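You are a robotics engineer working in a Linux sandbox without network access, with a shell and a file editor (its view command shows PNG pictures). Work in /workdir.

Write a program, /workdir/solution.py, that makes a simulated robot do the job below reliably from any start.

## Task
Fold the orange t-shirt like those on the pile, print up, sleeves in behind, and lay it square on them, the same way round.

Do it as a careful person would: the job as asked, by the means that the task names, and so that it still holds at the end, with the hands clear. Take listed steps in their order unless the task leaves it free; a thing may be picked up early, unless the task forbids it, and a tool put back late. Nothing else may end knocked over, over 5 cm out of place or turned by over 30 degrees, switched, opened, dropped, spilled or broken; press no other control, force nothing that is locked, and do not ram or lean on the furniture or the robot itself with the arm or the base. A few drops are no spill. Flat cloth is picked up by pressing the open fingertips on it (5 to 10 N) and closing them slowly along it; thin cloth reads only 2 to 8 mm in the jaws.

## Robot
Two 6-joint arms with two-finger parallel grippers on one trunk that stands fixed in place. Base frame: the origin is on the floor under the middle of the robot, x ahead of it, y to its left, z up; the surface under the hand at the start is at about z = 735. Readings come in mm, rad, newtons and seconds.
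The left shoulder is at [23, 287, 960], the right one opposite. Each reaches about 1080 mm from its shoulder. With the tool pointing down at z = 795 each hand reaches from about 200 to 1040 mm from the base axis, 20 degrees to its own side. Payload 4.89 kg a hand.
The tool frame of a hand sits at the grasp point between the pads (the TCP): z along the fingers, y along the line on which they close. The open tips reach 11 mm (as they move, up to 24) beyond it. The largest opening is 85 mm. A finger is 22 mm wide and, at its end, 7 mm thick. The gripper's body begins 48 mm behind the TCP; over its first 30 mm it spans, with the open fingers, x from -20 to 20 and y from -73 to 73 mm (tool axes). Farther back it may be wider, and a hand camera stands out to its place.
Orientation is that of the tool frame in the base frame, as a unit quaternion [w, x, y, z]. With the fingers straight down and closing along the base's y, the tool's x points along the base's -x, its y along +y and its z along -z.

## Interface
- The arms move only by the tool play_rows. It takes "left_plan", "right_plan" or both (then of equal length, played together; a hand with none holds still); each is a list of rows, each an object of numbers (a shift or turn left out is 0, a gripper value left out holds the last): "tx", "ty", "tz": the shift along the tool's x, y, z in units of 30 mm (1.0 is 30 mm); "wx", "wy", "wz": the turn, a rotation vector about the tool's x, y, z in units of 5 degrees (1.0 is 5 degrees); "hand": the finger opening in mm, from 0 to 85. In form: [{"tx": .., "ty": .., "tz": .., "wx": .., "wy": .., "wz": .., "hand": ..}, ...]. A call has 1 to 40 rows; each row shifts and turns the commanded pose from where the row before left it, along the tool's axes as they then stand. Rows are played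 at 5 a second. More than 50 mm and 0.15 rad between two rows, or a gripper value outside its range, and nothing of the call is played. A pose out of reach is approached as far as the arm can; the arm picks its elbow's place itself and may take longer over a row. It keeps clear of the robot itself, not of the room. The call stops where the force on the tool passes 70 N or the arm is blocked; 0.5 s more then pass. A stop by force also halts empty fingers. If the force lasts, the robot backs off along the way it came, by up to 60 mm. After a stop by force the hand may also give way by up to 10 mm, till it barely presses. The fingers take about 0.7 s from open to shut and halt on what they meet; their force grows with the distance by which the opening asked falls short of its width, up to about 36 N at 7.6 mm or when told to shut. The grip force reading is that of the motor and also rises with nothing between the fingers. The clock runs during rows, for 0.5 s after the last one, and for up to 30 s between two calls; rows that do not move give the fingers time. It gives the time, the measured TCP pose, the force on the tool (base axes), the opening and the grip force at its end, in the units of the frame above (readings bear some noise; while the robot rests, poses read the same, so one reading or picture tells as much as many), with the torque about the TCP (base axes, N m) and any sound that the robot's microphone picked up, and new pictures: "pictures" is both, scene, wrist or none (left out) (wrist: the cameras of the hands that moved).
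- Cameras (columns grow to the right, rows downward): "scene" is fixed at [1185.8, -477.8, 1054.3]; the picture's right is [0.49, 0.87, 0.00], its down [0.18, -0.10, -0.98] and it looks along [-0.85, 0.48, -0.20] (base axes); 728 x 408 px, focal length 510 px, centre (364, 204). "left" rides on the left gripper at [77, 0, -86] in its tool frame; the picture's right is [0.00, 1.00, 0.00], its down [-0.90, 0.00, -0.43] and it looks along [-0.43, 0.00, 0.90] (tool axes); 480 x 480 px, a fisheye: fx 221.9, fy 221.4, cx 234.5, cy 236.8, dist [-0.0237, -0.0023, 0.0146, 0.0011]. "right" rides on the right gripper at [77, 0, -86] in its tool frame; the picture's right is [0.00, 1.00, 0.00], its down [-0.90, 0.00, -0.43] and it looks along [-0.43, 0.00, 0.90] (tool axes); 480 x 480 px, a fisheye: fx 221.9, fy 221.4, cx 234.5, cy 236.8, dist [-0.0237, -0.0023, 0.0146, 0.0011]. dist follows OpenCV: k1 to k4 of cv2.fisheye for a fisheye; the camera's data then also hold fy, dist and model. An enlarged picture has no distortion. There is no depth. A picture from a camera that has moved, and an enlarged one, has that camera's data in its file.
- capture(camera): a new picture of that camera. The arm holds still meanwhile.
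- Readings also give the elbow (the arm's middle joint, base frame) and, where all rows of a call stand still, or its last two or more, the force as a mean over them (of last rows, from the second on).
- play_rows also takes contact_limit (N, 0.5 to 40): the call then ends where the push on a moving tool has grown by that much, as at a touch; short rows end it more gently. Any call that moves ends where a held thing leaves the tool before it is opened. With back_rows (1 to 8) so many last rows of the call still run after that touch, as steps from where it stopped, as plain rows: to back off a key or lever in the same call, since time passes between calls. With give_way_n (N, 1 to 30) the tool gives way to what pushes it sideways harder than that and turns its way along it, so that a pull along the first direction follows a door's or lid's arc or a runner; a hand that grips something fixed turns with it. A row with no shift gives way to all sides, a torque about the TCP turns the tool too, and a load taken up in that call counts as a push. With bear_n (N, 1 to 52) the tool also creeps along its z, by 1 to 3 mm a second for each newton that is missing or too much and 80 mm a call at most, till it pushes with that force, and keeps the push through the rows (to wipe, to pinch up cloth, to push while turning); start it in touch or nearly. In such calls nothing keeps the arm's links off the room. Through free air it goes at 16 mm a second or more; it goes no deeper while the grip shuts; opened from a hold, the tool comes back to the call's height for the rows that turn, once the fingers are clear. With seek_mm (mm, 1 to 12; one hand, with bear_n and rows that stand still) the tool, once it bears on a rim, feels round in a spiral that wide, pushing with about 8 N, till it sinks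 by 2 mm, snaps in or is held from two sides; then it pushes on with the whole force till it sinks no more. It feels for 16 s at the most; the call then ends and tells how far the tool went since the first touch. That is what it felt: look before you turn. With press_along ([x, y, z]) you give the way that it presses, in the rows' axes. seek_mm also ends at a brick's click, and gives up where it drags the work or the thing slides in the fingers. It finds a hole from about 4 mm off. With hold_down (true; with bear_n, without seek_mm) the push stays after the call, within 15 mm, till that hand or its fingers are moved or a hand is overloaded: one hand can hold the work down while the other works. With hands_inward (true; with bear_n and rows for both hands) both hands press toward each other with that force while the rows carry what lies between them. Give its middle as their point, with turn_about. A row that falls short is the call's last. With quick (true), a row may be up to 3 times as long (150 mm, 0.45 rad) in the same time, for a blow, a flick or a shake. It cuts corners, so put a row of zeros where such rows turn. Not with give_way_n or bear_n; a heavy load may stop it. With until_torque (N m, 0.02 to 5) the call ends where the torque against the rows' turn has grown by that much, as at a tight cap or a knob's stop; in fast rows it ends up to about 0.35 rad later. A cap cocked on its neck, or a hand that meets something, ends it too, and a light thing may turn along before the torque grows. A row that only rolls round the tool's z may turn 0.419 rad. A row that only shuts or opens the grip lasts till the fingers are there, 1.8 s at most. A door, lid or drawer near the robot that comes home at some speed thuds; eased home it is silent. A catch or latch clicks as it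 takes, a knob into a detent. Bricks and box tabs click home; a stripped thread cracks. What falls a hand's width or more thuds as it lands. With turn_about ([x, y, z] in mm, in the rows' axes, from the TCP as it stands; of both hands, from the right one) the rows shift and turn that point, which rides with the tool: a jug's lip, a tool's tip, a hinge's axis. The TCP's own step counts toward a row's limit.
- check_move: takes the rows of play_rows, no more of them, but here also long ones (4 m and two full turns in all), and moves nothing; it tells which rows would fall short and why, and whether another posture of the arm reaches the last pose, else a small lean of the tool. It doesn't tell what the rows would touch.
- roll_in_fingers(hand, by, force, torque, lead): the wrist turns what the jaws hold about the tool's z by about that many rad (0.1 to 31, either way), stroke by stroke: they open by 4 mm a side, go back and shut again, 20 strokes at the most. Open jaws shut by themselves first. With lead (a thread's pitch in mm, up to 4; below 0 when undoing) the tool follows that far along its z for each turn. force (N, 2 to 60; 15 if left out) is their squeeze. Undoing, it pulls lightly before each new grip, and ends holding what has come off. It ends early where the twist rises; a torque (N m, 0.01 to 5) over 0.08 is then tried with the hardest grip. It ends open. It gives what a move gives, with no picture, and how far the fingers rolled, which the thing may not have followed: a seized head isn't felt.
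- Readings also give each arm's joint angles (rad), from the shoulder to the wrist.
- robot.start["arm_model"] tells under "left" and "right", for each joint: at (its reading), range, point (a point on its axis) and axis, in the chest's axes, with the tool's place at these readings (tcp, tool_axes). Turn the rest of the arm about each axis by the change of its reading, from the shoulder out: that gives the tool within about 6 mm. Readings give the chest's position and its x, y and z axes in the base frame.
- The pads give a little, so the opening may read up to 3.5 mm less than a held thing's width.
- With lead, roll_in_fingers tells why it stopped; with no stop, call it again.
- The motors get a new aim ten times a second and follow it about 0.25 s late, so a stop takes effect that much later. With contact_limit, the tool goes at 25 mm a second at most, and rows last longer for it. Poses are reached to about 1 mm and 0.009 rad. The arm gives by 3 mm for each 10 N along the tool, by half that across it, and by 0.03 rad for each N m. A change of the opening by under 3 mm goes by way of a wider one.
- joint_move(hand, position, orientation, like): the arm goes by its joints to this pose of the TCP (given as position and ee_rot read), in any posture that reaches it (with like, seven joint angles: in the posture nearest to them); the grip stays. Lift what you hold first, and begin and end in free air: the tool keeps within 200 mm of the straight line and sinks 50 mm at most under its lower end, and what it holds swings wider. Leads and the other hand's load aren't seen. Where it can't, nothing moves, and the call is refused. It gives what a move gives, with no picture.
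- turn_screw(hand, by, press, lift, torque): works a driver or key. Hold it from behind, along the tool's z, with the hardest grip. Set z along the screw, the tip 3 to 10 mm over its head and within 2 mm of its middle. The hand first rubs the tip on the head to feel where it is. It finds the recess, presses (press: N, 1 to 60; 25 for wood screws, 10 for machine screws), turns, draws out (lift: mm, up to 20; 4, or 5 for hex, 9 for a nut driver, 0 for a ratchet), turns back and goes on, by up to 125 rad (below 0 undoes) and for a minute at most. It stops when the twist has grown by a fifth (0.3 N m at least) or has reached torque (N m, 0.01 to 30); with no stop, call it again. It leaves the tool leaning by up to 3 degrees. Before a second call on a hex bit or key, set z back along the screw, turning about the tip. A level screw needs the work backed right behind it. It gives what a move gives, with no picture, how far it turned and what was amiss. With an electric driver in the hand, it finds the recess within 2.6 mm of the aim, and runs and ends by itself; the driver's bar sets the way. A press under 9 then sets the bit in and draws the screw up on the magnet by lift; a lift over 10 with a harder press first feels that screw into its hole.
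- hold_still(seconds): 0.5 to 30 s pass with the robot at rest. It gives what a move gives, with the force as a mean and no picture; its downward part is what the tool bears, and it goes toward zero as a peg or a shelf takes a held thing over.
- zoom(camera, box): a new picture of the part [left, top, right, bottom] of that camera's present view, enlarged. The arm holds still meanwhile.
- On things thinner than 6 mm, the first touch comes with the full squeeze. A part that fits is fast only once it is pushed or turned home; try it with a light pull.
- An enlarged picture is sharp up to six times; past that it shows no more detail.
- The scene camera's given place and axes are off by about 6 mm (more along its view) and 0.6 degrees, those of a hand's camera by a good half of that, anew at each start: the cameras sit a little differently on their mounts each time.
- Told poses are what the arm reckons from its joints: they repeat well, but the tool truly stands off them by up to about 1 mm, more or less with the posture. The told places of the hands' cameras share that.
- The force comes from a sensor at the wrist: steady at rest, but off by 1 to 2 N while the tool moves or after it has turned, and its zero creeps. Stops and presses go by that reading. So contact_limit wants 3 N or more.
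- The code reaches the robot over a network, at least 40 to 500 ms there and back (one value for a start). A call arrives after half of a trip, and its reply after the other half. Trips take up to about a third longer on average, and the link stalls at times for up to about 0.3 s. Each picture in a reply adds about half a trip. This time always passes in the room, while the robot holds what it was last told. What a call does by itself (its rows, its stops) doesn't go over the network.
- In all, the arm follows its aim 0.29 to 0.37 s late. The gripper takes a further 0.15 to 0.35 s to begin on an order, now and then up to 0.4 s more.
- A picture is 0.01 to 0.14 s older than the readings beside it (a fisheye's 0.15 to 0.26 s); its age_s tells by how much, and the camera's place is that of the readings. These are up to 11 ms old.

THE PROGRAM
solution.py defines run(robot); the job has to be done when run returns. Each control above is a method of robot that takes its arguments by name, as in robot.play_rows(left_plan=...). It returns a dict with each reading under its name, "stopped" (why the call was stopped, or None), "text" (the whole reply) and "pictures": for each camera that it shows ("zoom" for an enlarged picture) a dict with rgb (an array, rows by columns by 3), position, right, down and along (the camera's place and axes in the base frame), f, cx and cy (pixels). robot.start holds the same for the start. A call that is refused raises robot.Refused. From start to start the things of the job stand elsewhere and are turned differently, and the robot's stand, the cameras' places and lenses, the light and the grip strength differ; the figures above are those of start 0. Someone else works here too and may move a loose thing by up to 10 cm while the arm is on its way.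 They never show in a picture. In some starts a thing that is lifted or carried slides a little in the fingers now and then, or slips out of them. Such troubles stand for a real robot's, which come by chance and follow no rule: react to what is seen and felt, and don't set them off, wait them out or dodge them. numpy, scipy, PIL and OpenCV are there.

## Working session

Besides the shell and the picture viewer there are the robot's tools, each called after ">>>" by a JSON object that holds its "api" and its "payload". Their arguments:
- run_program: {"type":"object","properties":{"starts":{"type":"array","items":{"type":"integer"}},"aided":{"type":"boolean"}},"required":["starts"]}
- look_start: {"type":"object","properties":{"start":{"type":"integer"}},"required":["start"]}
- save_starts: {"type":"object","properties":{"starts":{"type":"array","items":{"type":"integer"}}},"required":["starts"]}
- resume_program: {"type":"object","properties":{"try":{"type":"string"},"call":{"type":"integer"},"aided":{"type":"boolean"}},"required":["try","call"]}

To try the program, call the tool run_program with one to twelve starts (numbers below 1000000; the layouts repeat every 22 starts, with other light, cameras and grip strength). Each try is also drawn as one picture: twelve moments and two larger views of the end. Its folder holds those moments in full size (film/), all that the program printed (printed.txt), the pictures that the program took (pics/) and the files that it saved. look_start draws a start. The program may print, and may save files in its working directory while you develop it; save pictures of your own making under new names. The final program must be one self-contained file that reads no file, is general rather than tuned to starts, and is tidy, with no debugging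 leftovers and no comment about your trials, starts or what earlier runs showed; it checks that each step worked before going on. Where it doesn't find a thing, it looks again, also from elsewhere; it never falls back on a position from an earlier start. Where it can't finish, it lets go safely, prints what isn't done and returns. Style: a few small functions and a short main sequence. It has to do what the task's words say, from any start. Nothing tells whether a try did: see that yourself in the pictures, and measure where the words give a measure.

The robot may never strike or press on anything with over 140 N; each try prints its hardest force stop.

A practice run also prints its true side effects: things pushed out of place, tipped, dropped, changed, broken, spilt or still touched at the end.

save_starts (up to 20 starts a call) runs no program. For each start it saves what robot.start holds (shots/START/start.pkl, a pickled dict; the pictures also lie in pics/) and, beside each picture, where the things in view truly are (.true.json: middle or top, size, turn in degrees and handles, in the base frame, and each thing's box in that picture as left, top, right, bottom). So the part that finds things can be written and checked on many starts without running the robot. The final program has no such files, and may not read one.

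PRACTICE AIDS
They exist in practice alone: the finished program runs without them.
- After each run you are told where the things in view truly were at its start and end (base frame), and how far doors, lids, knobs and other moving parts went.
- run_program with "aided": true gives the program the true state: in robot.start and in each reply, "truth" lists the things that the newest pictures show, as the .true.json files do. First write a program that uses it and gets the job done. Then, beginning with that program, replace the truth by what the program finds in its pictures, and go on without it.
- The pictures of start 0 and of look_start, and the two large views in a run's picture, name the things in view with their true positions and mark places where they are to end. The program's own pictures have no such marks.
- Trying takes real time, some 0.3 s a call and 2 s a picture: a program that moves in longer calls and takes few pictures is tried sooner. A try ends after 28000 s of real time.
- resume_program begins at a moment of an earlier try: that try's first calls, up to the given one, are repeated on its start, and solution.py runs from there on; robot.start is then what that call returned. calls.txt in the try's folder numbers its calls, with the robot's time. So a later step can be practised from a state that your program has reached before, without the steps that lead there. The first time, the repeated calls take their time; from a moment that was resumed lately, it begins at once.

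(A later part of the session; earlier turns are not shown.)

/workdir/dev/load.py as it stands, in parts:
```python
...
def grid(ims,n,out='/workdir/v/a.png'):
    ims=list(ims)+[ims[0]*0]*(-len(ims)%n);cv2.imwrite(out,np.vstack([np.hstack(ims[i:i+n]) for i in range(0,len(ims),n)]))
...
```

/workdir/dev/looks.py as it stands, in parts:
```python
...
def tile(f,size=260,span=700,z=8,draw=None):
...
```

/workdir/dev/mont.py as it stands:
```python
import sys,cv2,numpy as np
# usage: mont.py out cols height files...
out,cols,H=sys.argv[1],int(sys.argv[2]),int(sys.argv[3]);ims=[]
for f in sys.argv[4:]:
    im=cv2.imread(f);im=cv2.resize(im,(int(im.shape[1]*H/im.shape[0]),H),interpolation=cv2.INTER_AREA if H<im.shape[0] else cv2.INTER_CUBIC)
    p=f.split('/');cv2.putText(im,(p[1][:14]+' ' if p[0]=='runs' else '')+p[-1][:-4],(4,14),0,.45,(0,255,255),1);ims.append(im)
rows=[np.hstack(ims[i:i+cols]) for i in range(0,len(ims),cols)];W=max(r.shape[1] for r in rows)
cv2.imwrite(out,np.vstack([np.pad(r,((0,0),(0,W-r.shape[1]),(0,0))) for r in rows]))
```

View /workdir/v/a.png

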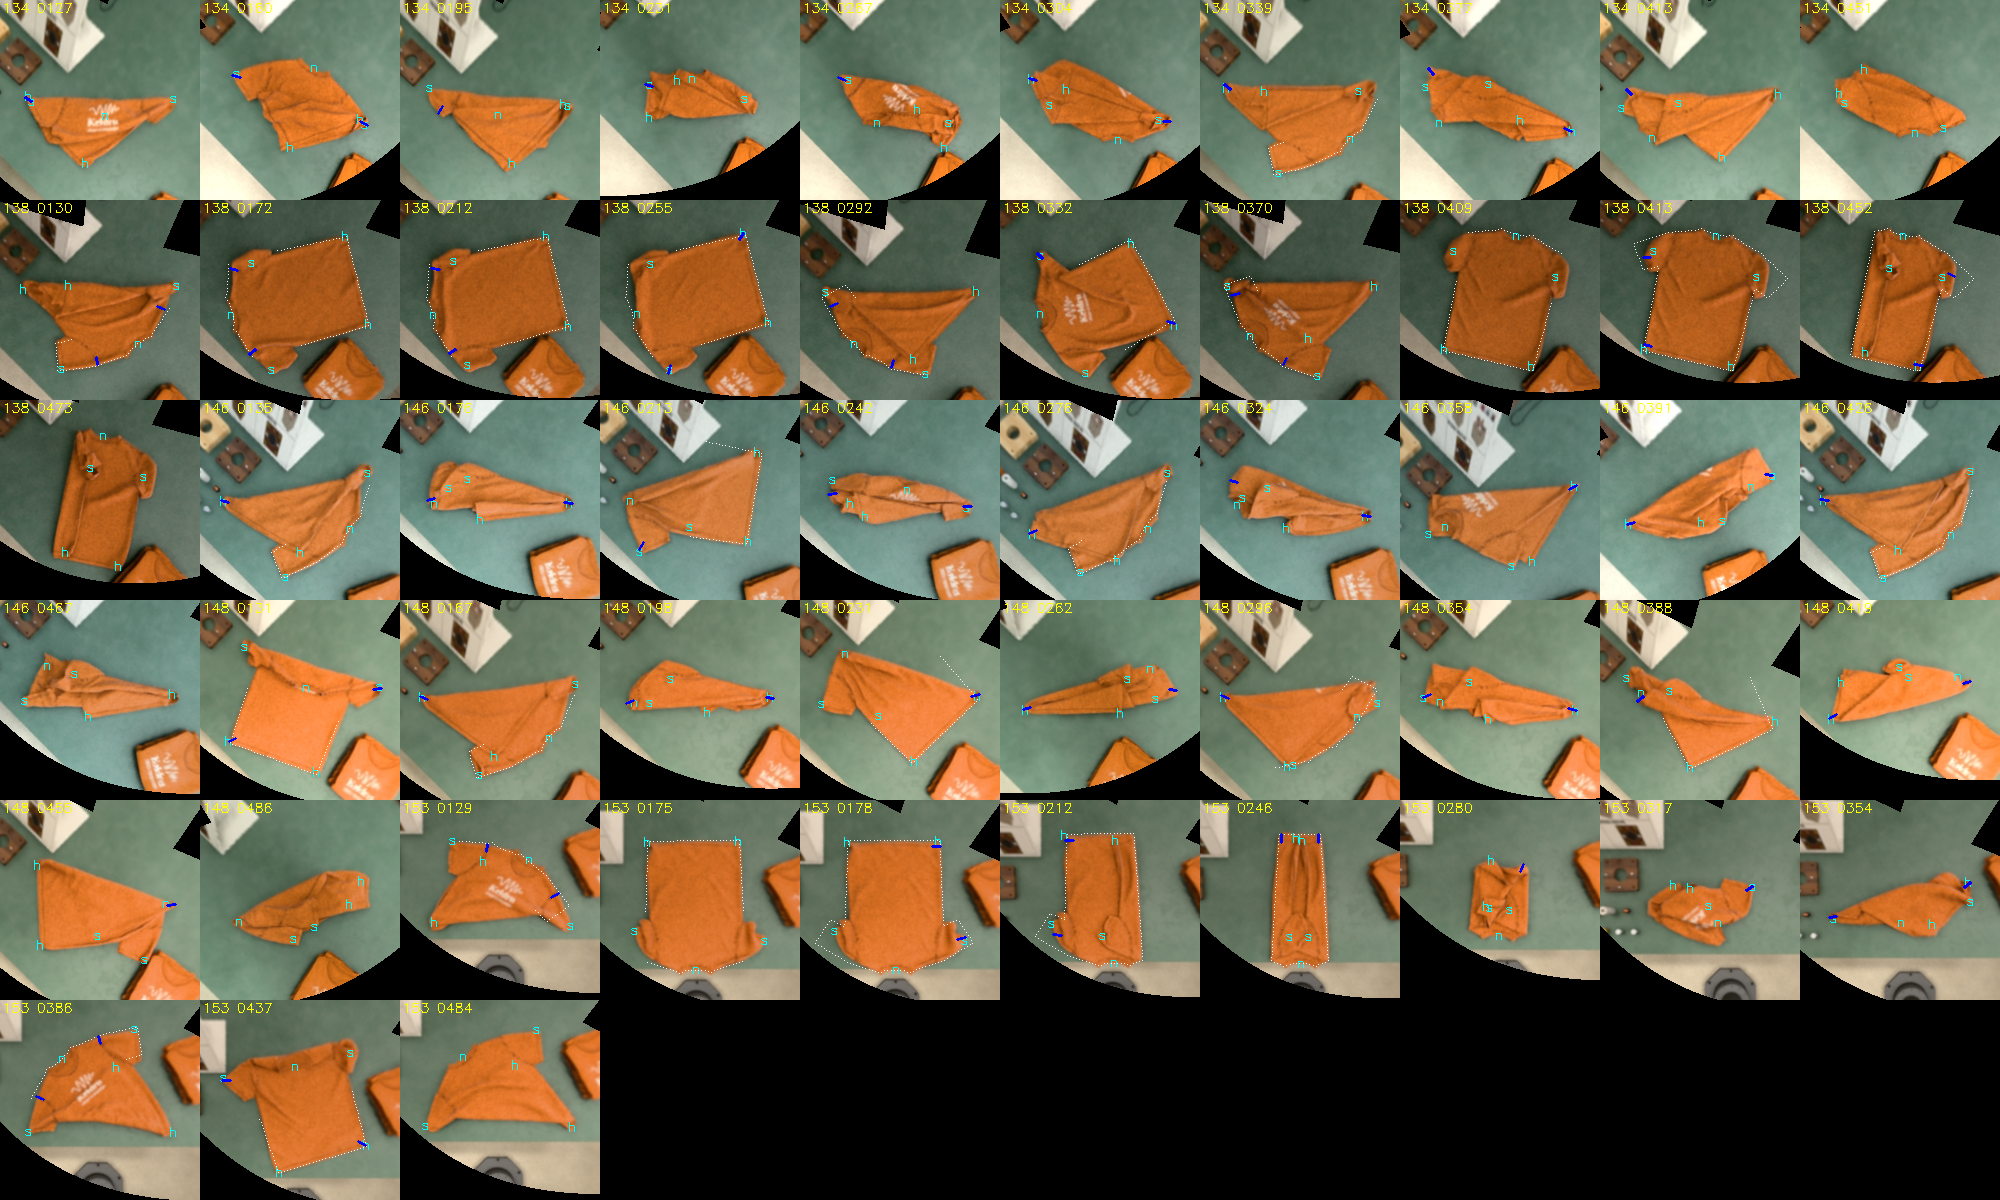

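```bash
cd /workdir && sed -n '44,72p' runs/043_start137/calls.txt | cut -c1-60 | paste -sd'|'; python3 dev/looks.py 043 -4: 4 330 620 137 140 143; python3 - <<'E'
import cv2,glob,numpy as np
rows=[]
for s in (137,140):
    D=f'runs/043_start{s}/';ims=[cv2.imread(f) for f in sorted(glob.glob(D+'carry*'))]
    if s==137: ims=[i[60:408,100:500] for i in ims]
    else: ims=[i[60:408,0:400] for i in ims]
    ims+=[cv2.imread(D+'side_top.png')]
    rows.append(np.hstack([cv2.resize(i,(i.shape[1]*348//i.shape[0],348)) for i in ims]))
cv2.imwrite('v/b.png',np.vstack(rows))
E
```

```text
44 119.0 s play_rows|45 119.1 s capture|46 119.4 s capture|47 121.1 s play_rows|48 122.7 s play_rows|49 123.7 s play_rows|50 126.2 s play_rows|51 132.4 s play_rows|52 134.1 s play_rows|53 135.2 s play_rows|54 141.0 s play_rows|55 142.8 s play_rows|56 142.9 s capture|57 153.6 s play_rows|58 154.5 s play_rows|59 154.7 s capture|60 154.9 s capture|61 157.0 s play_rows|62 158.6 s play_rows|63 159.5 s play_rows|64 162.1 s play_rows|65 171.7 s play_rows|66 174.3 s play_rows|67 177.1 s play_rows|68 178.2 s play_rows|69 186.0 s play_rows|70 188.0 s play_rows|71 188.1 s capture|72 191.7 s play_rows
```

View /workdir/v/a.png

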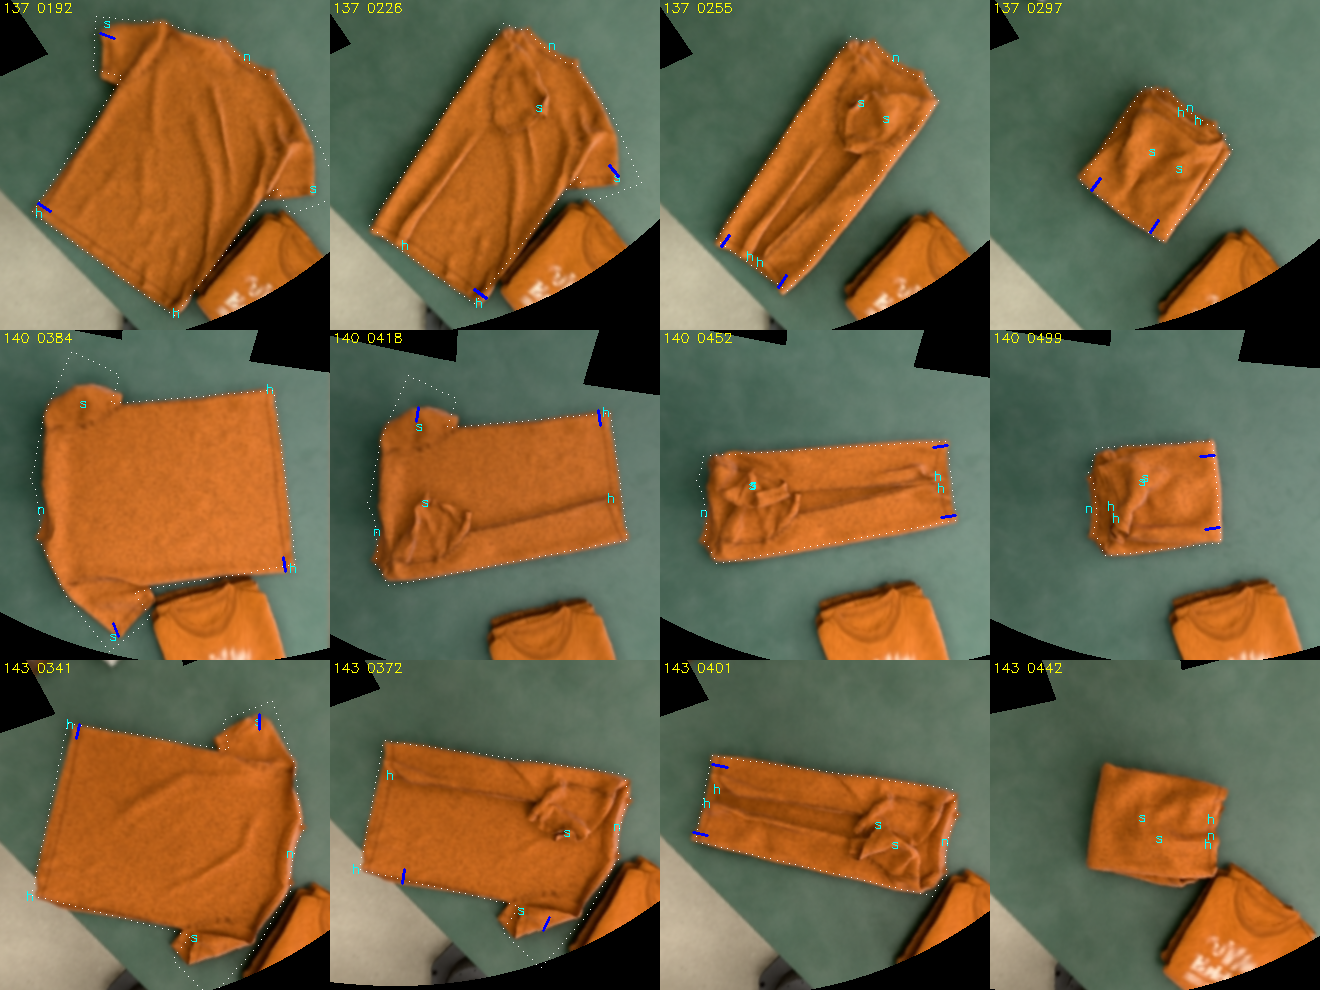

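View /workdir/v/b.png

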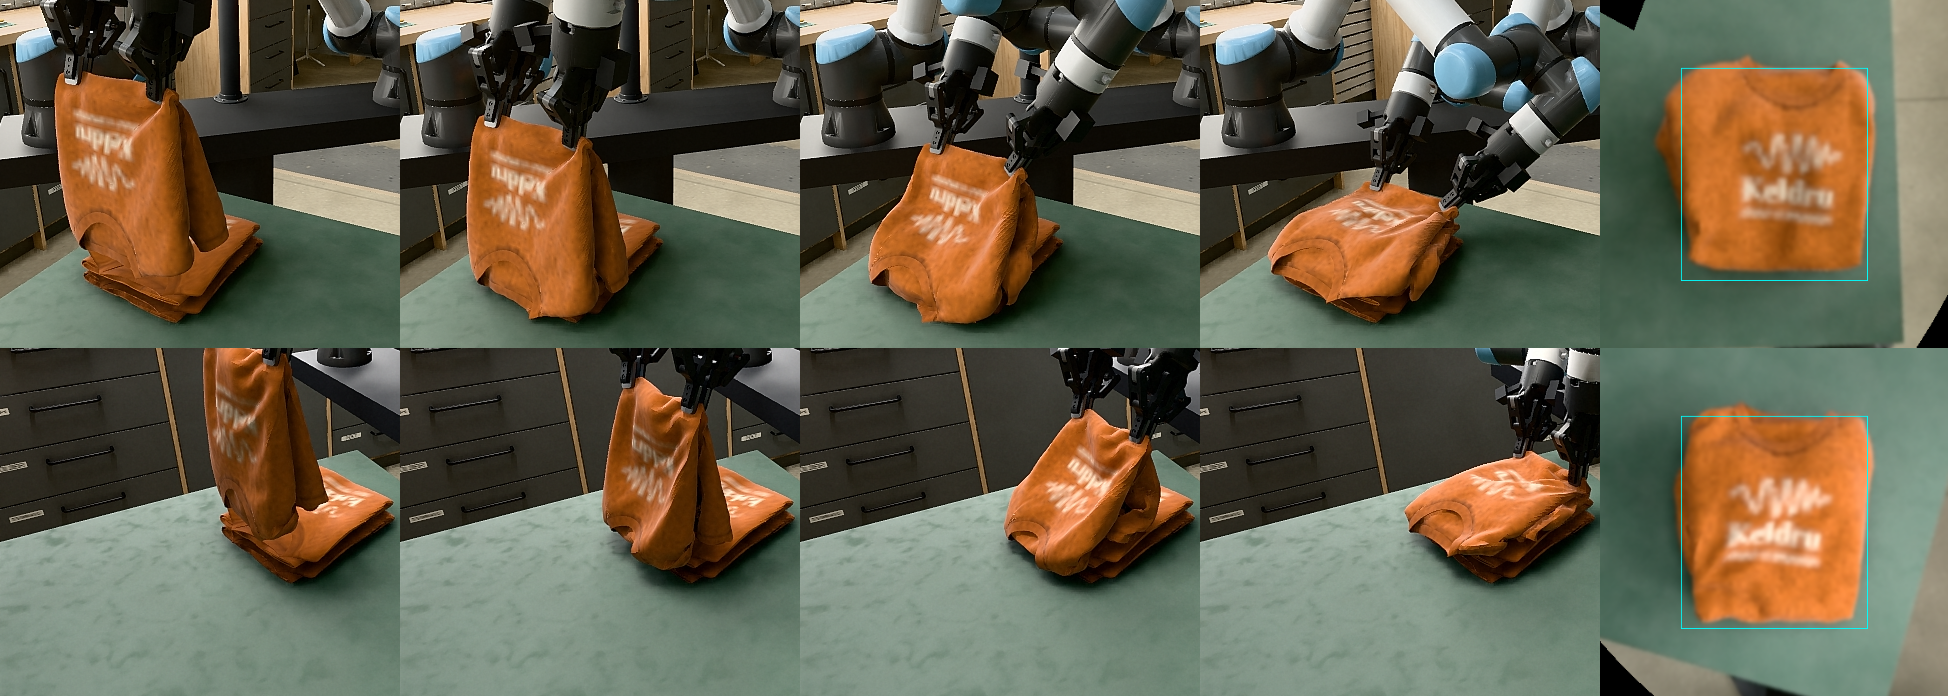

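```bash
cd /workdir
ls runs/036_start42 runs/035_start42 runs/020_start42 | paste -sd' '; ls runs/036_start42/pics runs/020_start42/pics | paste -sd' '; python3 dev/mont.py v/a.png 5 330 runs/036_start42/side_top.png runs/036_start42/side_z.png runs/038_start42/side_top.png runs/043_start137/side_z.png runs/043_start140/side_z.png; grep -h top_z runs/043*/log.txt | cut -c28-400
```

```text
runs/020_start42: calls.txt film film.png log.txt o_pile_right.png pics printed.txt solution.py  runs/035_start42: calls.txt film film.png log.txt look0249.pkl look0285.pkl pics printed.txt side_top.png side_z.png solution.py  runs/036_start42: calls.txt film film.png log.txt look0225.pkl look0272.pkl pics printed.txt side_top.png side_z.png solution.py
runs/020_start42/pics: 112_right.json 112_right.png 112_scene.json 112_scene.png 113_right.json 113_right.png 113_scene.json 113_scene.png 114_right.json 114_right.png 115_right.json 115_right.png 115_scene.json 115_scene.png  runs/036_start42/pics: 131_left.json 131_left.png 134_left.json 134_left.png 137_left.json 137_left.png 138_right.json 138_right.png 156_left.json 156_left.png 156_right.json 156_right.png 157_left.json 157_left.png 157_right.json 157_right.png 159_left.json 159_left.png 159_right.json 159_right.png 160_left.json 160_left.png 160_right.json 160_right.png 161_left.json 161_left.png 161_right.json 161_right.png 162_left.json 162_left.png 166_right.json 166_right.png 167_left.json 167_left.png 174_left.json 174_left.png 174_right.json 174_right.png 176_left.json 176_left.png 176_right.json 176_right.png 177_left.json 177_left.png 177_right.json 177_right.png 178_left.json 178_left.png 178_right.json 178_right.png 179_left.json 179_left.png 179_right.json 179_right.png 180_right.json 180_right.png 183_zoom.json 183_zoom.png
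'centre': [529.0, -242.0, 791.0], 'corners': [[382.0, -234.0, 798.0], [524.0, -402.0, 773.0], [676.0, -252.0, 775.0], [527.0, -112.0, 799.0]], 'top_z': 819.0, 'own_corners': [[659.0, -220.0, 756.0], [535.0, -341.0, 781.0], [589.0, -258.0, 799.0], [581.0, -282.0, 781.0]], 'lies_open': 0.3, 'neck': [592.0, -353.0, 762.0]}
'centre': [473.0, 193.0, 792.0], 'corners': [[347.0, 248.0, 798.0], [390.0, 77.0, 799.0], [618.0, 119.0, 769.0], [558.0, 309.0, 785.0]], 'top_z': 817.0, 'own_corners': [[526.0, 255.0, 788.0], [556.0, 155.0, 779.0], [523.0, 238.0, 799.0], [494.0, 250.0, 789.0]], 'lies_open': 0.29, 'neck': [602.0, 209.0, 761.0]}
```

View /workdir/v/a.png

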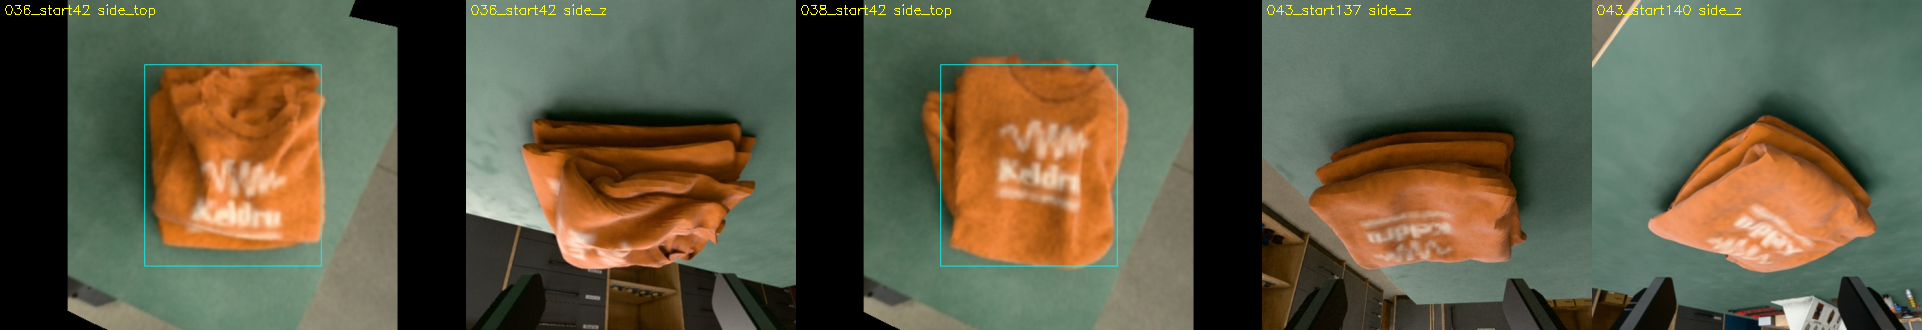

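```bash
cd /workdir && python3 - <<'E'
__name__='x';exec(open('/workdir/dev/looks.py').read())
L=[(133,161),(133,211),(133,245),(136,160),(136,198),(136,260),(136,313),(144,147),(144,184),(144,221),(144,260),(152,181),(140,132),(140,208),(140,289),(143,132),(143,170),(143,235)]
grid([tile(f'/workdir/runs/043_start{s}/look{t:04d}.pkl',220,700) for s,t in L],9)
E
grep -h edges runs/043_start13[368]/log.txt | paste -sd' ' | cut -c1-900; grep -B8 -A2 slipped runs/043_start153/log.txt | cut -c1-140; grep -B5 -A3 longer runs/043_start138/log.txt | cut -c1-140
```

```text
  edges [] [660, -32, 0] 186   edges [25] [596, 108, -41] 185   edges [180] [729, 27, 12] 47   edges [180, 25] [733, 4, 5] 8   edges [180, 25] [733, 3, 5] 8   edges [180, 25] [733, 4, 5] 8   edges [180, 25] [733, 4, 5] 8   edges [180, 25] [733, 4, 5] 7   edges [] [496, 15, 0] 183   edges [180] [544, 161, 79] 106   edges [180, 25] [542, 78, 155] 10   edges [180] [662, 4, -9] 46   edges [180, 25] [654, 4, -13] 8   edges [180, 25] [654, 4, -13] 8   edges [180, 25] [654, 4, -13] 8   edges [180, 25] [654, 4, -13] 8   edges [180, 25] [654, 4, -13] 9   edges [] [796, 228, 0] 172   edges [25] [983, 210, -142] 220   edges [180, 25] [808, 146, 104] 10   edges [180, 25] [797, 146, 104] 10   edges [180, 25] [799, 152, 105] 22   edges [25] [987, 221, 137] 244   edges [180] [751, 170, 119] 41   edges [25] [966, 203, 128] 201   edges [180, 25] [838, 184, -13] 10
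look0212 real=1351 area=127 ink=0 (0.7, 767.0)
   fit [780, 50, -179] mean/90/95/max [7, 24, 38, 66] 
  fold_side t=213 cpu=48 cost=2.5 to [780, 50, -179] r[650, 240] tilt [0, 34] l[994, 196] tilt [15, 29]
   pinched [3.6, 4.3]
look0246 real=1560 area=89 ink=0 (0.49, 764.0)
   fit [781, 54, -180] mean/90/95/max [5, 11, 12, 14] 
  fold_in_half t=246 cpu=50 cost=4.6 to [739, 54, -180] r[989, -12] tilt [40, 43] l[989, 120] tilt [28, 37]
   pinched [1.6, 2.3]
  SETBACK in perform : the shirt slipped or the hands were stopped
CREASE [112.  78.]
look0280 real=1804 area=53 ink=0 (0.29, 793.0)
  fold_side t=413 cpu=63 cost=4.8 to [838, 184, -13] l[978, 372] tilt [15, 37] r[658, 368] tilt [40, 52]
   pinched [3.0, 3.0]
look0452 real=2386 area=131 ink=0 (0.71, 781.0)
   fit [836, 186, -13] mean/90/95/max [6, 23, 40, 66] 
  fold_side t=452 cpu=67 cost=6.0 to [836, 186, -13] r[920, -27] tilt [15, 40] l[594, 93] tilt [28, 35]
  SETBACK in drift : the shirt is no longer where it was
look0473 real=2402 area=131 ink=0 (0.71, 781.0)
Traceback (most recent call last):
  File "solution.py", line 1207, in run
```

View /workdir/v/a.png

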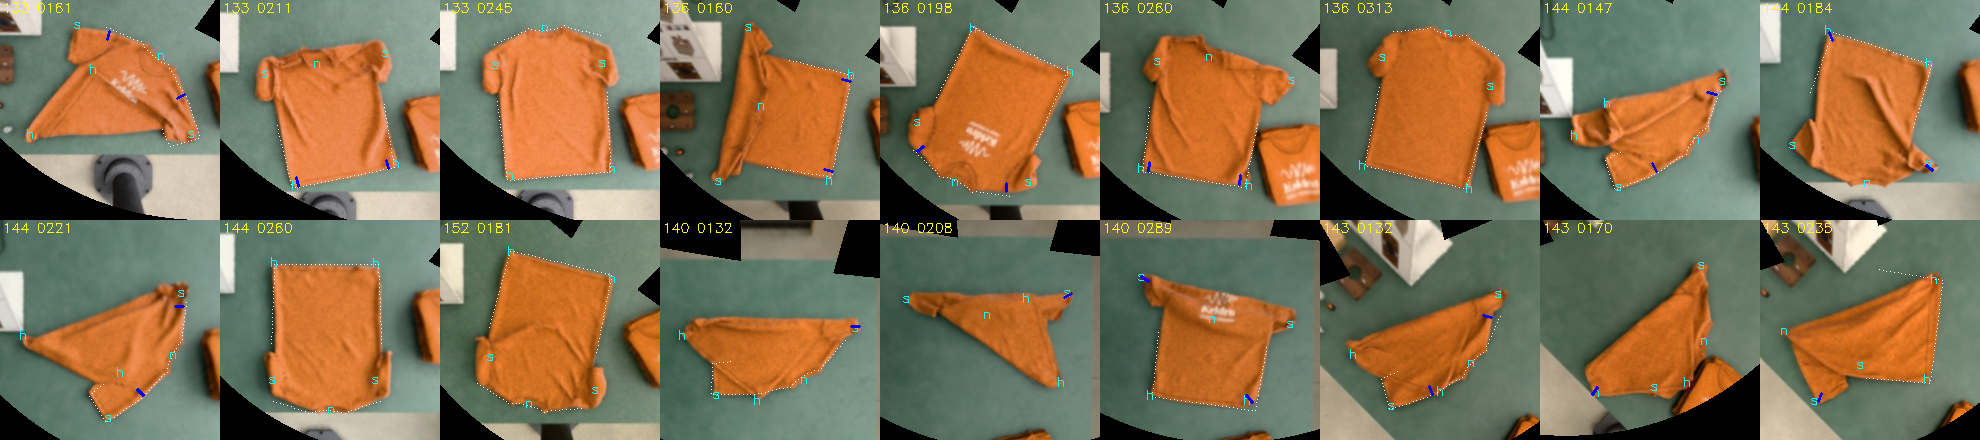

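```bash
cd /workdir && wc -l src/*.py && cat src/a_base.py src/b_arms.py
```

```text
  156 src/a_base.py
  112 src/b_arms.py
   88 src/c_vision.py
   67 src/d_room.py
  214 src/e_plan.py
  151 src/f_act.py
   81 src/g_shirt.py
   58 src/h_spread.py
   59 src/i_fold.py
  119 src/j_steps.py
 1105 total
"""Fold the crumpled t-shirt like those on the pile and lay it square on them.

Lengths are in mm and angles in rad, in the base frame.
"""
from collections import namedtuple
from itertools import accumulate, islice, permutations, product

import cv2
import numpy as np
from scipy import ndimage, optimize
from scipy.spatial.transform import Rotation, Slerp

TABLE = 735.0
UP = np.array([0.0, 0.0, 1.0])
DEG = np.pi / 180


class Setback(Exception):
    """A step did not work out; the shirt has to be spread out anew."""


class Miss(Setback):
    """The hands did not get hold of the shirt; the step can be tried again."""


# ---------------------------------------------------------------- geometry

def norm(v):
    return np.linalg.norm(v, axis=-1)


def unit(v):
    return v / (norm(v)[..., None] + 1e-9)


def dot(a, b):
    return (a * b).sum(-1)


def wrap(angle):
    return (angle + np.pi) % (2 * np.pi) - np.pi


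def heading(v):
    return np.arctan2(v[..., 1], v[..., 0])


def toward(angle):
    return np.stack([np.cos(angle), np.sin(angle)], -1)


def at(xy, z):
    """Points of the plane, put at the height z."""
    xy = np.asarray(xy, float)
    return np.stack(np.broadcast_arrays(xy[..., 0], xy[..., 1], z), -1)


def turn(vector):
    vector = np.asarray(vector, float)
    return Rotation.from_rotvec(vector.reshape(-1, 3)).as_matrix().reshape(vector.shape + (3,))


def placed(points, pose):
    """Points of a flat thing's own frame on the table; pose is (x, y, heading)."""
    points = np.asarray(points, float)
    return pose[:2] + points[..., :1] * toward(pose[2]) + points[..., 1:] * toward(pose[2] + np.pi / 2)


def relative(points, pose):
    return (points - pose[:2]) @ np.column_stack([toward(pose[2]), toward(pose[2] + np.pi / 2)])


# ---------------------------------------------------------------- arm model

HANDS = ("left", "right")
MIRROR = {"left": np.array([1.0, -1.0, 1.0]), "right": np.ones(3)}
SHOULDER = np.array([60.0, -420.0, 960.0])
UPPER_ARM, FOREARM, WRIST_SIDE, WRIST_OUT, TOOL = 425.0, 392.0, 134.0, 100.0, 242.0
FINGERTIP = 24.0
JOINT_LOW = np.array([-1.5, -1.2, 0.27, -0.9, 0.45, -2.9])
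JOINT_HIGH = np.array([1.7, 1.9, 2.62, 4.6, 2.7, 2.9])
CAMERA = np.array([77.0, 0.0, -86.0])
PARKED = np.array([-0.7, -0.25, 1.6, 1.35, np.pi / 2, 0.0])
HAND_BALLS = np.array([[0, 0, -285], [0, 0, -242], [0, 0, -190], [0, 0, -140], [0, 0, -95],
                       [0, 36, -50], [0, -36, -50], [84, 0, -98]])
BALL_RADII = np.array([65, 65, 70, 58, 58, 58, 48, 48, 48, 52, 52, 52, 55, 52, 45, 48, 48, 32, 32, 28])


def joints_for(hand, tcp, axes):
    """Joint angles that put the tool at these poses; the elbow comes out straight where it can't."""
    z, x = axes[..., 2] * MIRROR[hand], axes[..., 0] * MIRROR[hand]
    wrist = tcp * MIRROR[hand] - TOOL * z - SHOULDER
    q0 = heading(wrist) - np.arcsin(np.minimum(1, WRIST_SIDE / norm(wrist[..., :2])))
    ahead, side = at(toward(q0), 0), at(toward(q0 + np.pi / 2), 0)
    link = unit(np.cross(z, side))
    wrist = wrist - WRIST_OUT * link
    out, high = dot(wrist, ahead), wrist[..., 2]
    q2 = np.arccos(np.clip((out**2 + high**2 - UPPER_ARM**2 - FOREARM**2) / (2 * UPPER_ARM * FOREARM), -1, 1))
    q1 = np.arctan2(out, high) - np.arctan2(FOREARM * np.sin(q2), UPPER_ARM + FOREARM * np.cos(q2))
    q3 = wrap(q1 + q2 + np.arctan2(link[..., 2], dot(link, ahead)) - 1.8) + 1.8
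    q4 = np.arccos(np.clip(dot(z, side), -1, 1))
    q5 = np.arctan2(dot(np.cross(x, link), z), -dot(link, x))
    return np.stack([q0, q1, q2, q3, q4, q5], -1)


def in_range(q, leeway=0):
    return ((q > JOINT_LOW - leeway) & (q < JOINT_HIGH + leeway)).all(-1)


def homeward(hand, xy):
    return (SHOULDER * MIRROR[hand])[:2] - xy


def arm_at(hand, q):
    """For joint angles q: the TCP, the tool's axes, and the middles of balls that cover the arm."""
    q0, q1, q2, q3, q4, q5 = np.moveaxis(q, -1, 0)[..., None]
    ahead = at(toward(q0[..., 0]), 0)
    side = np.cross(UP, ahead)
    elbow = SHOULDER + UPPER_ARM * (np.sin(q1) * ahead + np.cos(q1) * UP)
    fore = FOREARM * (np.sin(q1 + q2) * ahead + np.cos(q1 + q2) * UP)
    link = np.cos(q3 - q1 - q2) * ahead + np.sin(q3 - q1 - q2) * UP
    z = np.cos(q4) * side + np.sin(q4) * np.cross(side, link)
    x = -np.cos(q5) * link - np.sin(q5) * np.cross(z, link)
    wrist = elbow + fore + WRIST_SIDE * side
    arm = [elbow + 40 * side, elbow + 150 * side, *np.linspace(SHOULDER, elbow, 5)[:4] + 138 * side,
           *np.linspace(elbow, elbow + fore, 5)[1:], wrist - 30 * link, wrist + 30 * link]
    tcp, x, z = (v * MIRROR[hand] for v in (wrist + WRIST_OUT * link + TOOL * z, x, z))
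    axes = np.stack([x, np.cross(z, x), z], -1)
    on_hand = tcp[..., None, :] + HAND_BALLS @ np.swapaxes(axes, -1, -2)
    return tcp, axes, np.concatenate([np.stack(arm, -2) * MIRROR[hand], on_hand], -2)


def raised(hand, q, height):
    """The joint angles at which the hand, lifted as straight up as can be, is so high over the table."""
    tcp, axes, balls = arm_at(hand, q)
    rise = max(0, TABLE + height - min(tcp[2], balls[-len(HAND_BALLS):, 2].min() - 50))
    options = joints_for(hand, tcp + at(np.outer(np.arange(0, 250, 10), unit(homeward(hand, tcp[:2]))), rise), axes)
    return np.clip(options[(options[:, 2] > JOINT_LOW[2]).argmax()], JOINT_LOW, JOINT_HIGH)


def route(hand, start, goal, height):
    """Joint angles, a row apart, that take a hand up to the height, over and down."""
    corners = [start, raised(hand, start, height), raised(hand, goal, height), goal]
    angles = [start]
    for leg in zip(corners, corners[1:]):
        tcps, axes, _ = arm_at(hand, np.linspace(*leg, 11))
        rows = max(norm(np.diff(tcps, axis=0)).max() / 4.5, norm(np.diff(axes, axis=0)).max() / 0.0115)
        angles += list(np.linspace(*leg, int(rows + 0.99) + 1)[1:])
    return np.array(angles)


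def gap_between(balls, others):
    squares = dot(balls, balls)[..., None] + dot(others, others)[..., None, :] - 2 * balls @ np.swapaxes(others, -1, -2)
    return (np.sqrt(abs(squares)) - BALL_RADII - BALL_RADII[:, None]).min((-1, -2))


# ---------------------------------------------------------------- moving

def rows_along(start, tcps, axes, counts):
    """Rows that lead from the pose start through the given poses, so many for each."""
    rows = []
    here, facing = start
    for goal, goal_axes, count in zip(tcps, axes, counts):
        spin = Rotation.from_matrix(facing.T @ goal_axes).as_rotvec() / count
        for _ in range(count):
            step = np.r_[facing.T @ (goal - here) / count / 30, spin / (5 * DEG)]
            rows.append(dict(zip(("tx", "ty", "tz", "wx", "wy", "wz"), step.tolist())))
            facing = facing @ turn(spin)
        here = goal
    return rows


class Arms:
    """The robot's two arms, their newest readings and the room in which they move."""

    def __init__(self, robot):
        self.robot = robot
        self.state = robot.start
        self.room = None
        self.misses = 0

    def pose(self, hand):
        axes = Rotation.from_quat(np.roll(self.state[hand + "_ee_rot"], -1)).as_matrix()
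        return np.array(self.state[hand + "_position"]), axes

    def joints(self, hand):
        return np.delete(self.state[hand + "_joint angles"], 2)

    def push(self, hand):
        return self.state[hand + "_ft_force"][2]

    def holds(self, hand):
        return 0.3 < self.state[hand + "_width"] < 25

    def picture(self, hand):
        return self.robot.capture(camera=hand)["pictures"][hand]

    def play(self, rows, **options):
        """Play rows for one hand or both; tell whether they ran to their end."""
        for first in range(0, max(map(len, rows.values())), 40):
            plans = {hand + "_plan": plan[first:first + 40] for hand, plan in rows.items()}
            self.state = self.robot.play_rows(**plans, **options)
            if self.state["stopped"] or "out of reach" in self.state["text"]:
                return False
        return True

    def move(self, paths, speed=240, opening=None, **options):
        """Lead each hand through its (TCPs, axes), in step with the other."""
        counts = 1
        for hand, (tcps, axes) in paths.items():
            here, facing = self.pose(hand)
            spins = Rotation.from_matrix(np.swapaxes([facing, *axes[:-1]], 1, 2) @ axes).magnitude()
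            shifts = norm(np.diff([here, *tcps], axis=0))
            counts = np.maximum(counts, np.ceil(np.maximum(shifts * 5 / speed, spins / 0.147)).astype(int))
        rows = {hand: rows_along(self.pose(hand), *path, counts) for hand, path in paths.items()}
        if opening is not None:
            for plan in rows.values():
                plan[0]["hand"] = opening
        return self.play(rows, **options)

    def shift(self, shifts, **options):
        """Move each hand by its vector without turning it."""
        return self.move({hand: ([self.pose(hand)[0] + by], [self.pose(hand)[1]]) for hand, by in shifts.items()},
                         **options)

    def routes(self, goals):
        """Paths on which the empty hands get to these joint angles, clear of each other and the room."""
        def risk(gaps):
            return (np.clip(5 - gaps / 10, 0, None)**4).sum()

        routes, options = [], []
        for hand in HANDS:
            poses = [arm_at(hand, route(hand, self.joints(hand), goals.get(hand, PARKED), height))
                     for height in ((120, 220, 330) if self.room else (330,))]
            routes.append([(risk(self.room.clearance(pose[2])) if self.room else 0, *pose) for pose in poses])
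        for pair, head_start in product(product(*routes), (0, 4, -4, 10, -10, 20, -20, 40, -40)):
            waits = max(head_start, 0), max(-head_start, 0)
            rows = np.arange(max(wait + len(one[1]) for wait, one in zip(waits, pair)))
            left, right = ([part[np.clip(rows - wait, 0, len(part) - 1)] for part in one[1:]]
                           for wait, one in zip(waits, pair))
            options.append((len(rows) + sum(map(first, pair)) + risk(gap_between(left[2], right[2])),
                            {"left": left[:2], "right": right[:2]}))
        return min(options, key=first)[1]

    def edge_apart(self):
        """Take each hand a step to where its arm has more room."""
        steps = np.array(list(product((-40, 0, 40), (-40, 0, 40), (0, 40))))
        for hand, other in permutations(HANDS):
            here, axes = self.pose(hand)
            q = joints_for(hand, here + steps, axes)
            balls = arm_at(hand, q)[2]
            gaps = gap_between(balls, arm_at(other, self.joints(other))[2])
            if self.room:
                gaps = np.minimum(gaps, 4 * self.room.clearance(balls))
            self.shift({hand: steps[(gaps + 100 * in_range(q)).argmax()]})

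    def travel(self, goals):
        """Take the empty hands to these joint angles; an arm without a goal is parked."""
        for _ in range(5):
            if self.move(self.routes(goals)):
                return
            self.edge_apart()
        raise Setback("an arm was stopped on its way")

    def set_fingers(self, hands, opening):
        return self.play({hand: [{"hand": opening}] for hand in hands})
```

```bash
cd /workdir && cat src/c_vision.py src/d_room.py
```

```text
# ---------------------------------------------------------------- seeing

CELL = 2.5
CORNER = np.array([150.0, -850.0])
GROUND = CORNER + CELL * np.moveaxis(np.mgrid[:460, :820], 0, -1)


def colours_at(picture, points):
    """The colours that a hand camera shows at a grid of points; black where it can't see."""
    x, y, z = ((points - picture["position"]) @ np.array(picture[axis]) for axis in ("right", "down", "along"))
    radius = np.hypot(x, y) + 1e-9
    angle = np.arctan2(radius, z)
    bent = angle * np.polyval([*picture["dist"][::-1], 1], angle**2) / radius
    u, v = picture["f"] * bent * x, picture["fy"] * bent * y
    seen = (angle < 1.05) & ((v < 22) | ((abs(u) < 50) & (v < 110)))
    colours = cv2.remap(cv2.GaussianBlur(picture["rgb"], (0, 0), 0.7), np.float32(u + picture["cx"]),
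                        np.float32(v + picture["cy"]), cv2.INTER_LINEAR)
    return np.moveaxis(np.float32(colours) * seen[..., None], -1, 0)


def is_orange(colours):
    r, g, b = colours + 3
    return (r > 25) & (g < 0.76 * r) & (b < 0.64 * r) & (g - b < 0.56 * (r - b)) & (g - b > 0.1 * (r - b))


def is_table(colours):
    r, g, b = colours
    return (g > 20) & (g > 1.1 * r + 2) & (g > b)


def value_at(grid, xy, cell=CELL):
    """A map of the table, read at these points."""
    index = np.moveaxis((np.asarray(xy) - CORNER) / cell, -1, 0)
    return ndimage.map_coordinates(grid, index.reshape(2, -1), order=1, mode="nearest").reshape(index.shape[1:])


def depth_in(mask):
    """How far each cell lies inside the mask; below zero outside."""
    inside, outside = (cv2.distanceTransform(np.uint8(m), cv2.DIST_L2, 0) for m in (mask, ~mask))
    return np.where(mask, inside - 0.5, 0.5 - outside) * CELL


def largest(mask):
    labels, count = ndimage.label(mask)
    return labels == 1 + np.bincount(labels.ravel())[1:].argmax() if count else mask


def trace(corners, step=12):
    """Points along the line through these corners."""
    corners = np.asarray(corners, float)
    lengths = np.r_[0, np.cumsum(norm(np.diff(corners, axis=0)))]
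    marks = np.linspace(0, lengths[-1], int(lengths[-1] / step) + 2)
    return np.column_stack([np.interp(marks, lengths, column) for column in corners.T])


def rectangle(size):
    return trace(np.array([[1, 1], [1, -1], [-1, -1], [-1, 1], [1, 1]]) * size / 2)


def refine(outline, depth, pose):
    """The pose near the given one at which the outline lies best on the border of a depth map."""
    return optimize.least_squares(lambda p: value_at(depth, placed(outline, p)), pose,
                                  loss="cauchy", f_scale=5, x_scale=[1, 1, 0.005]).x


def locate(outline, depth):
    """The best pose for an outline whose origin lies in the cloth, and its mean misfit."""
    def misfit(points):
        return np.minimum(abs(value_at(depth, points)), 20).mean(-1)

    spots = GROUND[::4, ::4][depth[::4, ::4] >= min(30, depth[::4, ::4].max())]
    angles = np.arange(0, 360, 6) * DEG
    scores = np.array([misfit(spots[:, None] + placed(outline, np.r_[0, 0, angle])) for angle in angles])
    poses = [refine(outline, depth, np.r_[spots[scores[i].argmin()], angles[i]]) for i in scores.min(1).argsort()[:6]]
    best = min(poses, key=lambda pose: misfit(placed(outline, pose)))
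    return best, misfit(placed(outline, best))


def cloth_in(picture, height):
    """Maps of the cloth and of the print on it, for cloth that lies so high over the table."""
    colours = colours_at(picture, at(GROUND, TABLE + height))
    orange = is_orange(colours)
    cloth = ndimage.binary_opening(ndimage.binary_fill_holes(orange) & ~is_table(colours), iterations=2)
    whiteness = (colours[2] + 3) / (colours[0] + 3)
    plain = np.median(whiteness[orange]) if orange.any() else 0
    return cloth, ndimage.binary_erosion(cloth, iterations=5) & (whiteness > plain + 0.4 * (1 - plain))


# ---------------------------------------------------------------- the table and what stands on it

FOLDED = np.array([226.0, 200.0])
PILE_HEIGHT = 41.0
VOXEL = 10.0


def find_pile(cloth, ink):
    """The pose of the pile, heading for its collars, and how badly its outline fits."""
    depth = depth_in(cloth)
    pose, _ = locate(rectangle(FOLDED), depth)
    marks = relative(GROUND[ink], pose)
    marks = marks[norm(marks) < 100]
    if len(marks) < 100:
        return pose, np.inf
    pose[2] += np.round(heading(-marks.mean(0)) / (np.pi / 2)) * np.pi / 2
    pose = refine(rectangle(FOLDED), depth, pose)
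    return pose, np.median(abs(value_at(depth, placed(rectangle(FOLDED), pose))))


class Room:
    """Where the table is free, and how far everything is from the other things on it."""

    def __init__(self, pictures):
        views = [colours_at(picture, at(GROUND, TABLE)) for picture in pictures]
        seen = sum(view.any(0) for view in views)
        bare = sum(map(is_table, views)) >= np.clip(seen / 2, 1, 2)
        bare = largest(ndimage.binary_opening(bare, iterations=2))
        hull = cv2.convexHull(np.int32(np.argwhere(bare)[:, ::-1]))
        self.table = depth_in(cv2.fillConvexPoly(np.zeros(bare.shape, np.uint8), hull, 1) > 0)
        orange = ndimage.binary_fill_holes(sum(map(is_orange, views)) > seen / 2)
        labels, count = ndimage.label(depth_in(orange) > 30)
        areas = np.bincount(labels.ravel()) * CELL**2
        self.cloth = depth_in((labels > 0) & (areas[labels] > 9000)) > -30
        things = ndimage.binary_opening(~bare & (self.table > 25) & (depth_in(self.cloth) < -45))
        self.free = np.minimum(self.table, -depth_in(things))
        self.heights = self.heights_of(depth_in(things)[::4, ::4] > -15, pictures)
        self.space = self.space_over(self.heights)
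        self.pile = self.off_pile = self.open = self.places = None

    @staticmethod
    def heights_of(things, pictures):
        """A thing ends where the table shows behind it."""
        levels = np.arange(40, 330, VOXEL)
        points = at(GROUND[::4, ::4][things][:, None], TABLE + levels)
        empty = np.any([is_table(colours_at(picture, points)) for picture in pictures], 0)
        heights = np.zeros(things.shape)
        heights[things] = np.where(empty, levels, levels[-1]).min(1)
        return ndimage.maximum_filter(heights, 3) * things

    @staticmethod
    def space_over(heights):
        return ndimage.distance_transform_edt(np.arange(0, 560, VOXEL) > heights[..., None]) * VOXEL

    def set_pile(self, pose):
        self.pile = pose
        self.off_pile = (abs(relative(GROUND, pose)) - FOLDED / 2 - 12).max(-1)
        self.open = np.minimum(self.free, self.off_pile)
        self.space = self.space_over(np.maximum(self.heights, PILE_HEIGHT * (self.off_pile[::4, ::4] < 0)))

    def clearance(self, balls):
        """How far an arm stays from the table and the things on it."""
        index = np.rint((balls - [*CORNER, TABLE]) / VOXEL).astype(int)
        index = np.clip(index, 0, np.array(self.space.shape) - 1)
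        return (self.space[tuple(np.moveaxis(index, -1, 0))] - BALL_RADII).min(-1)
```

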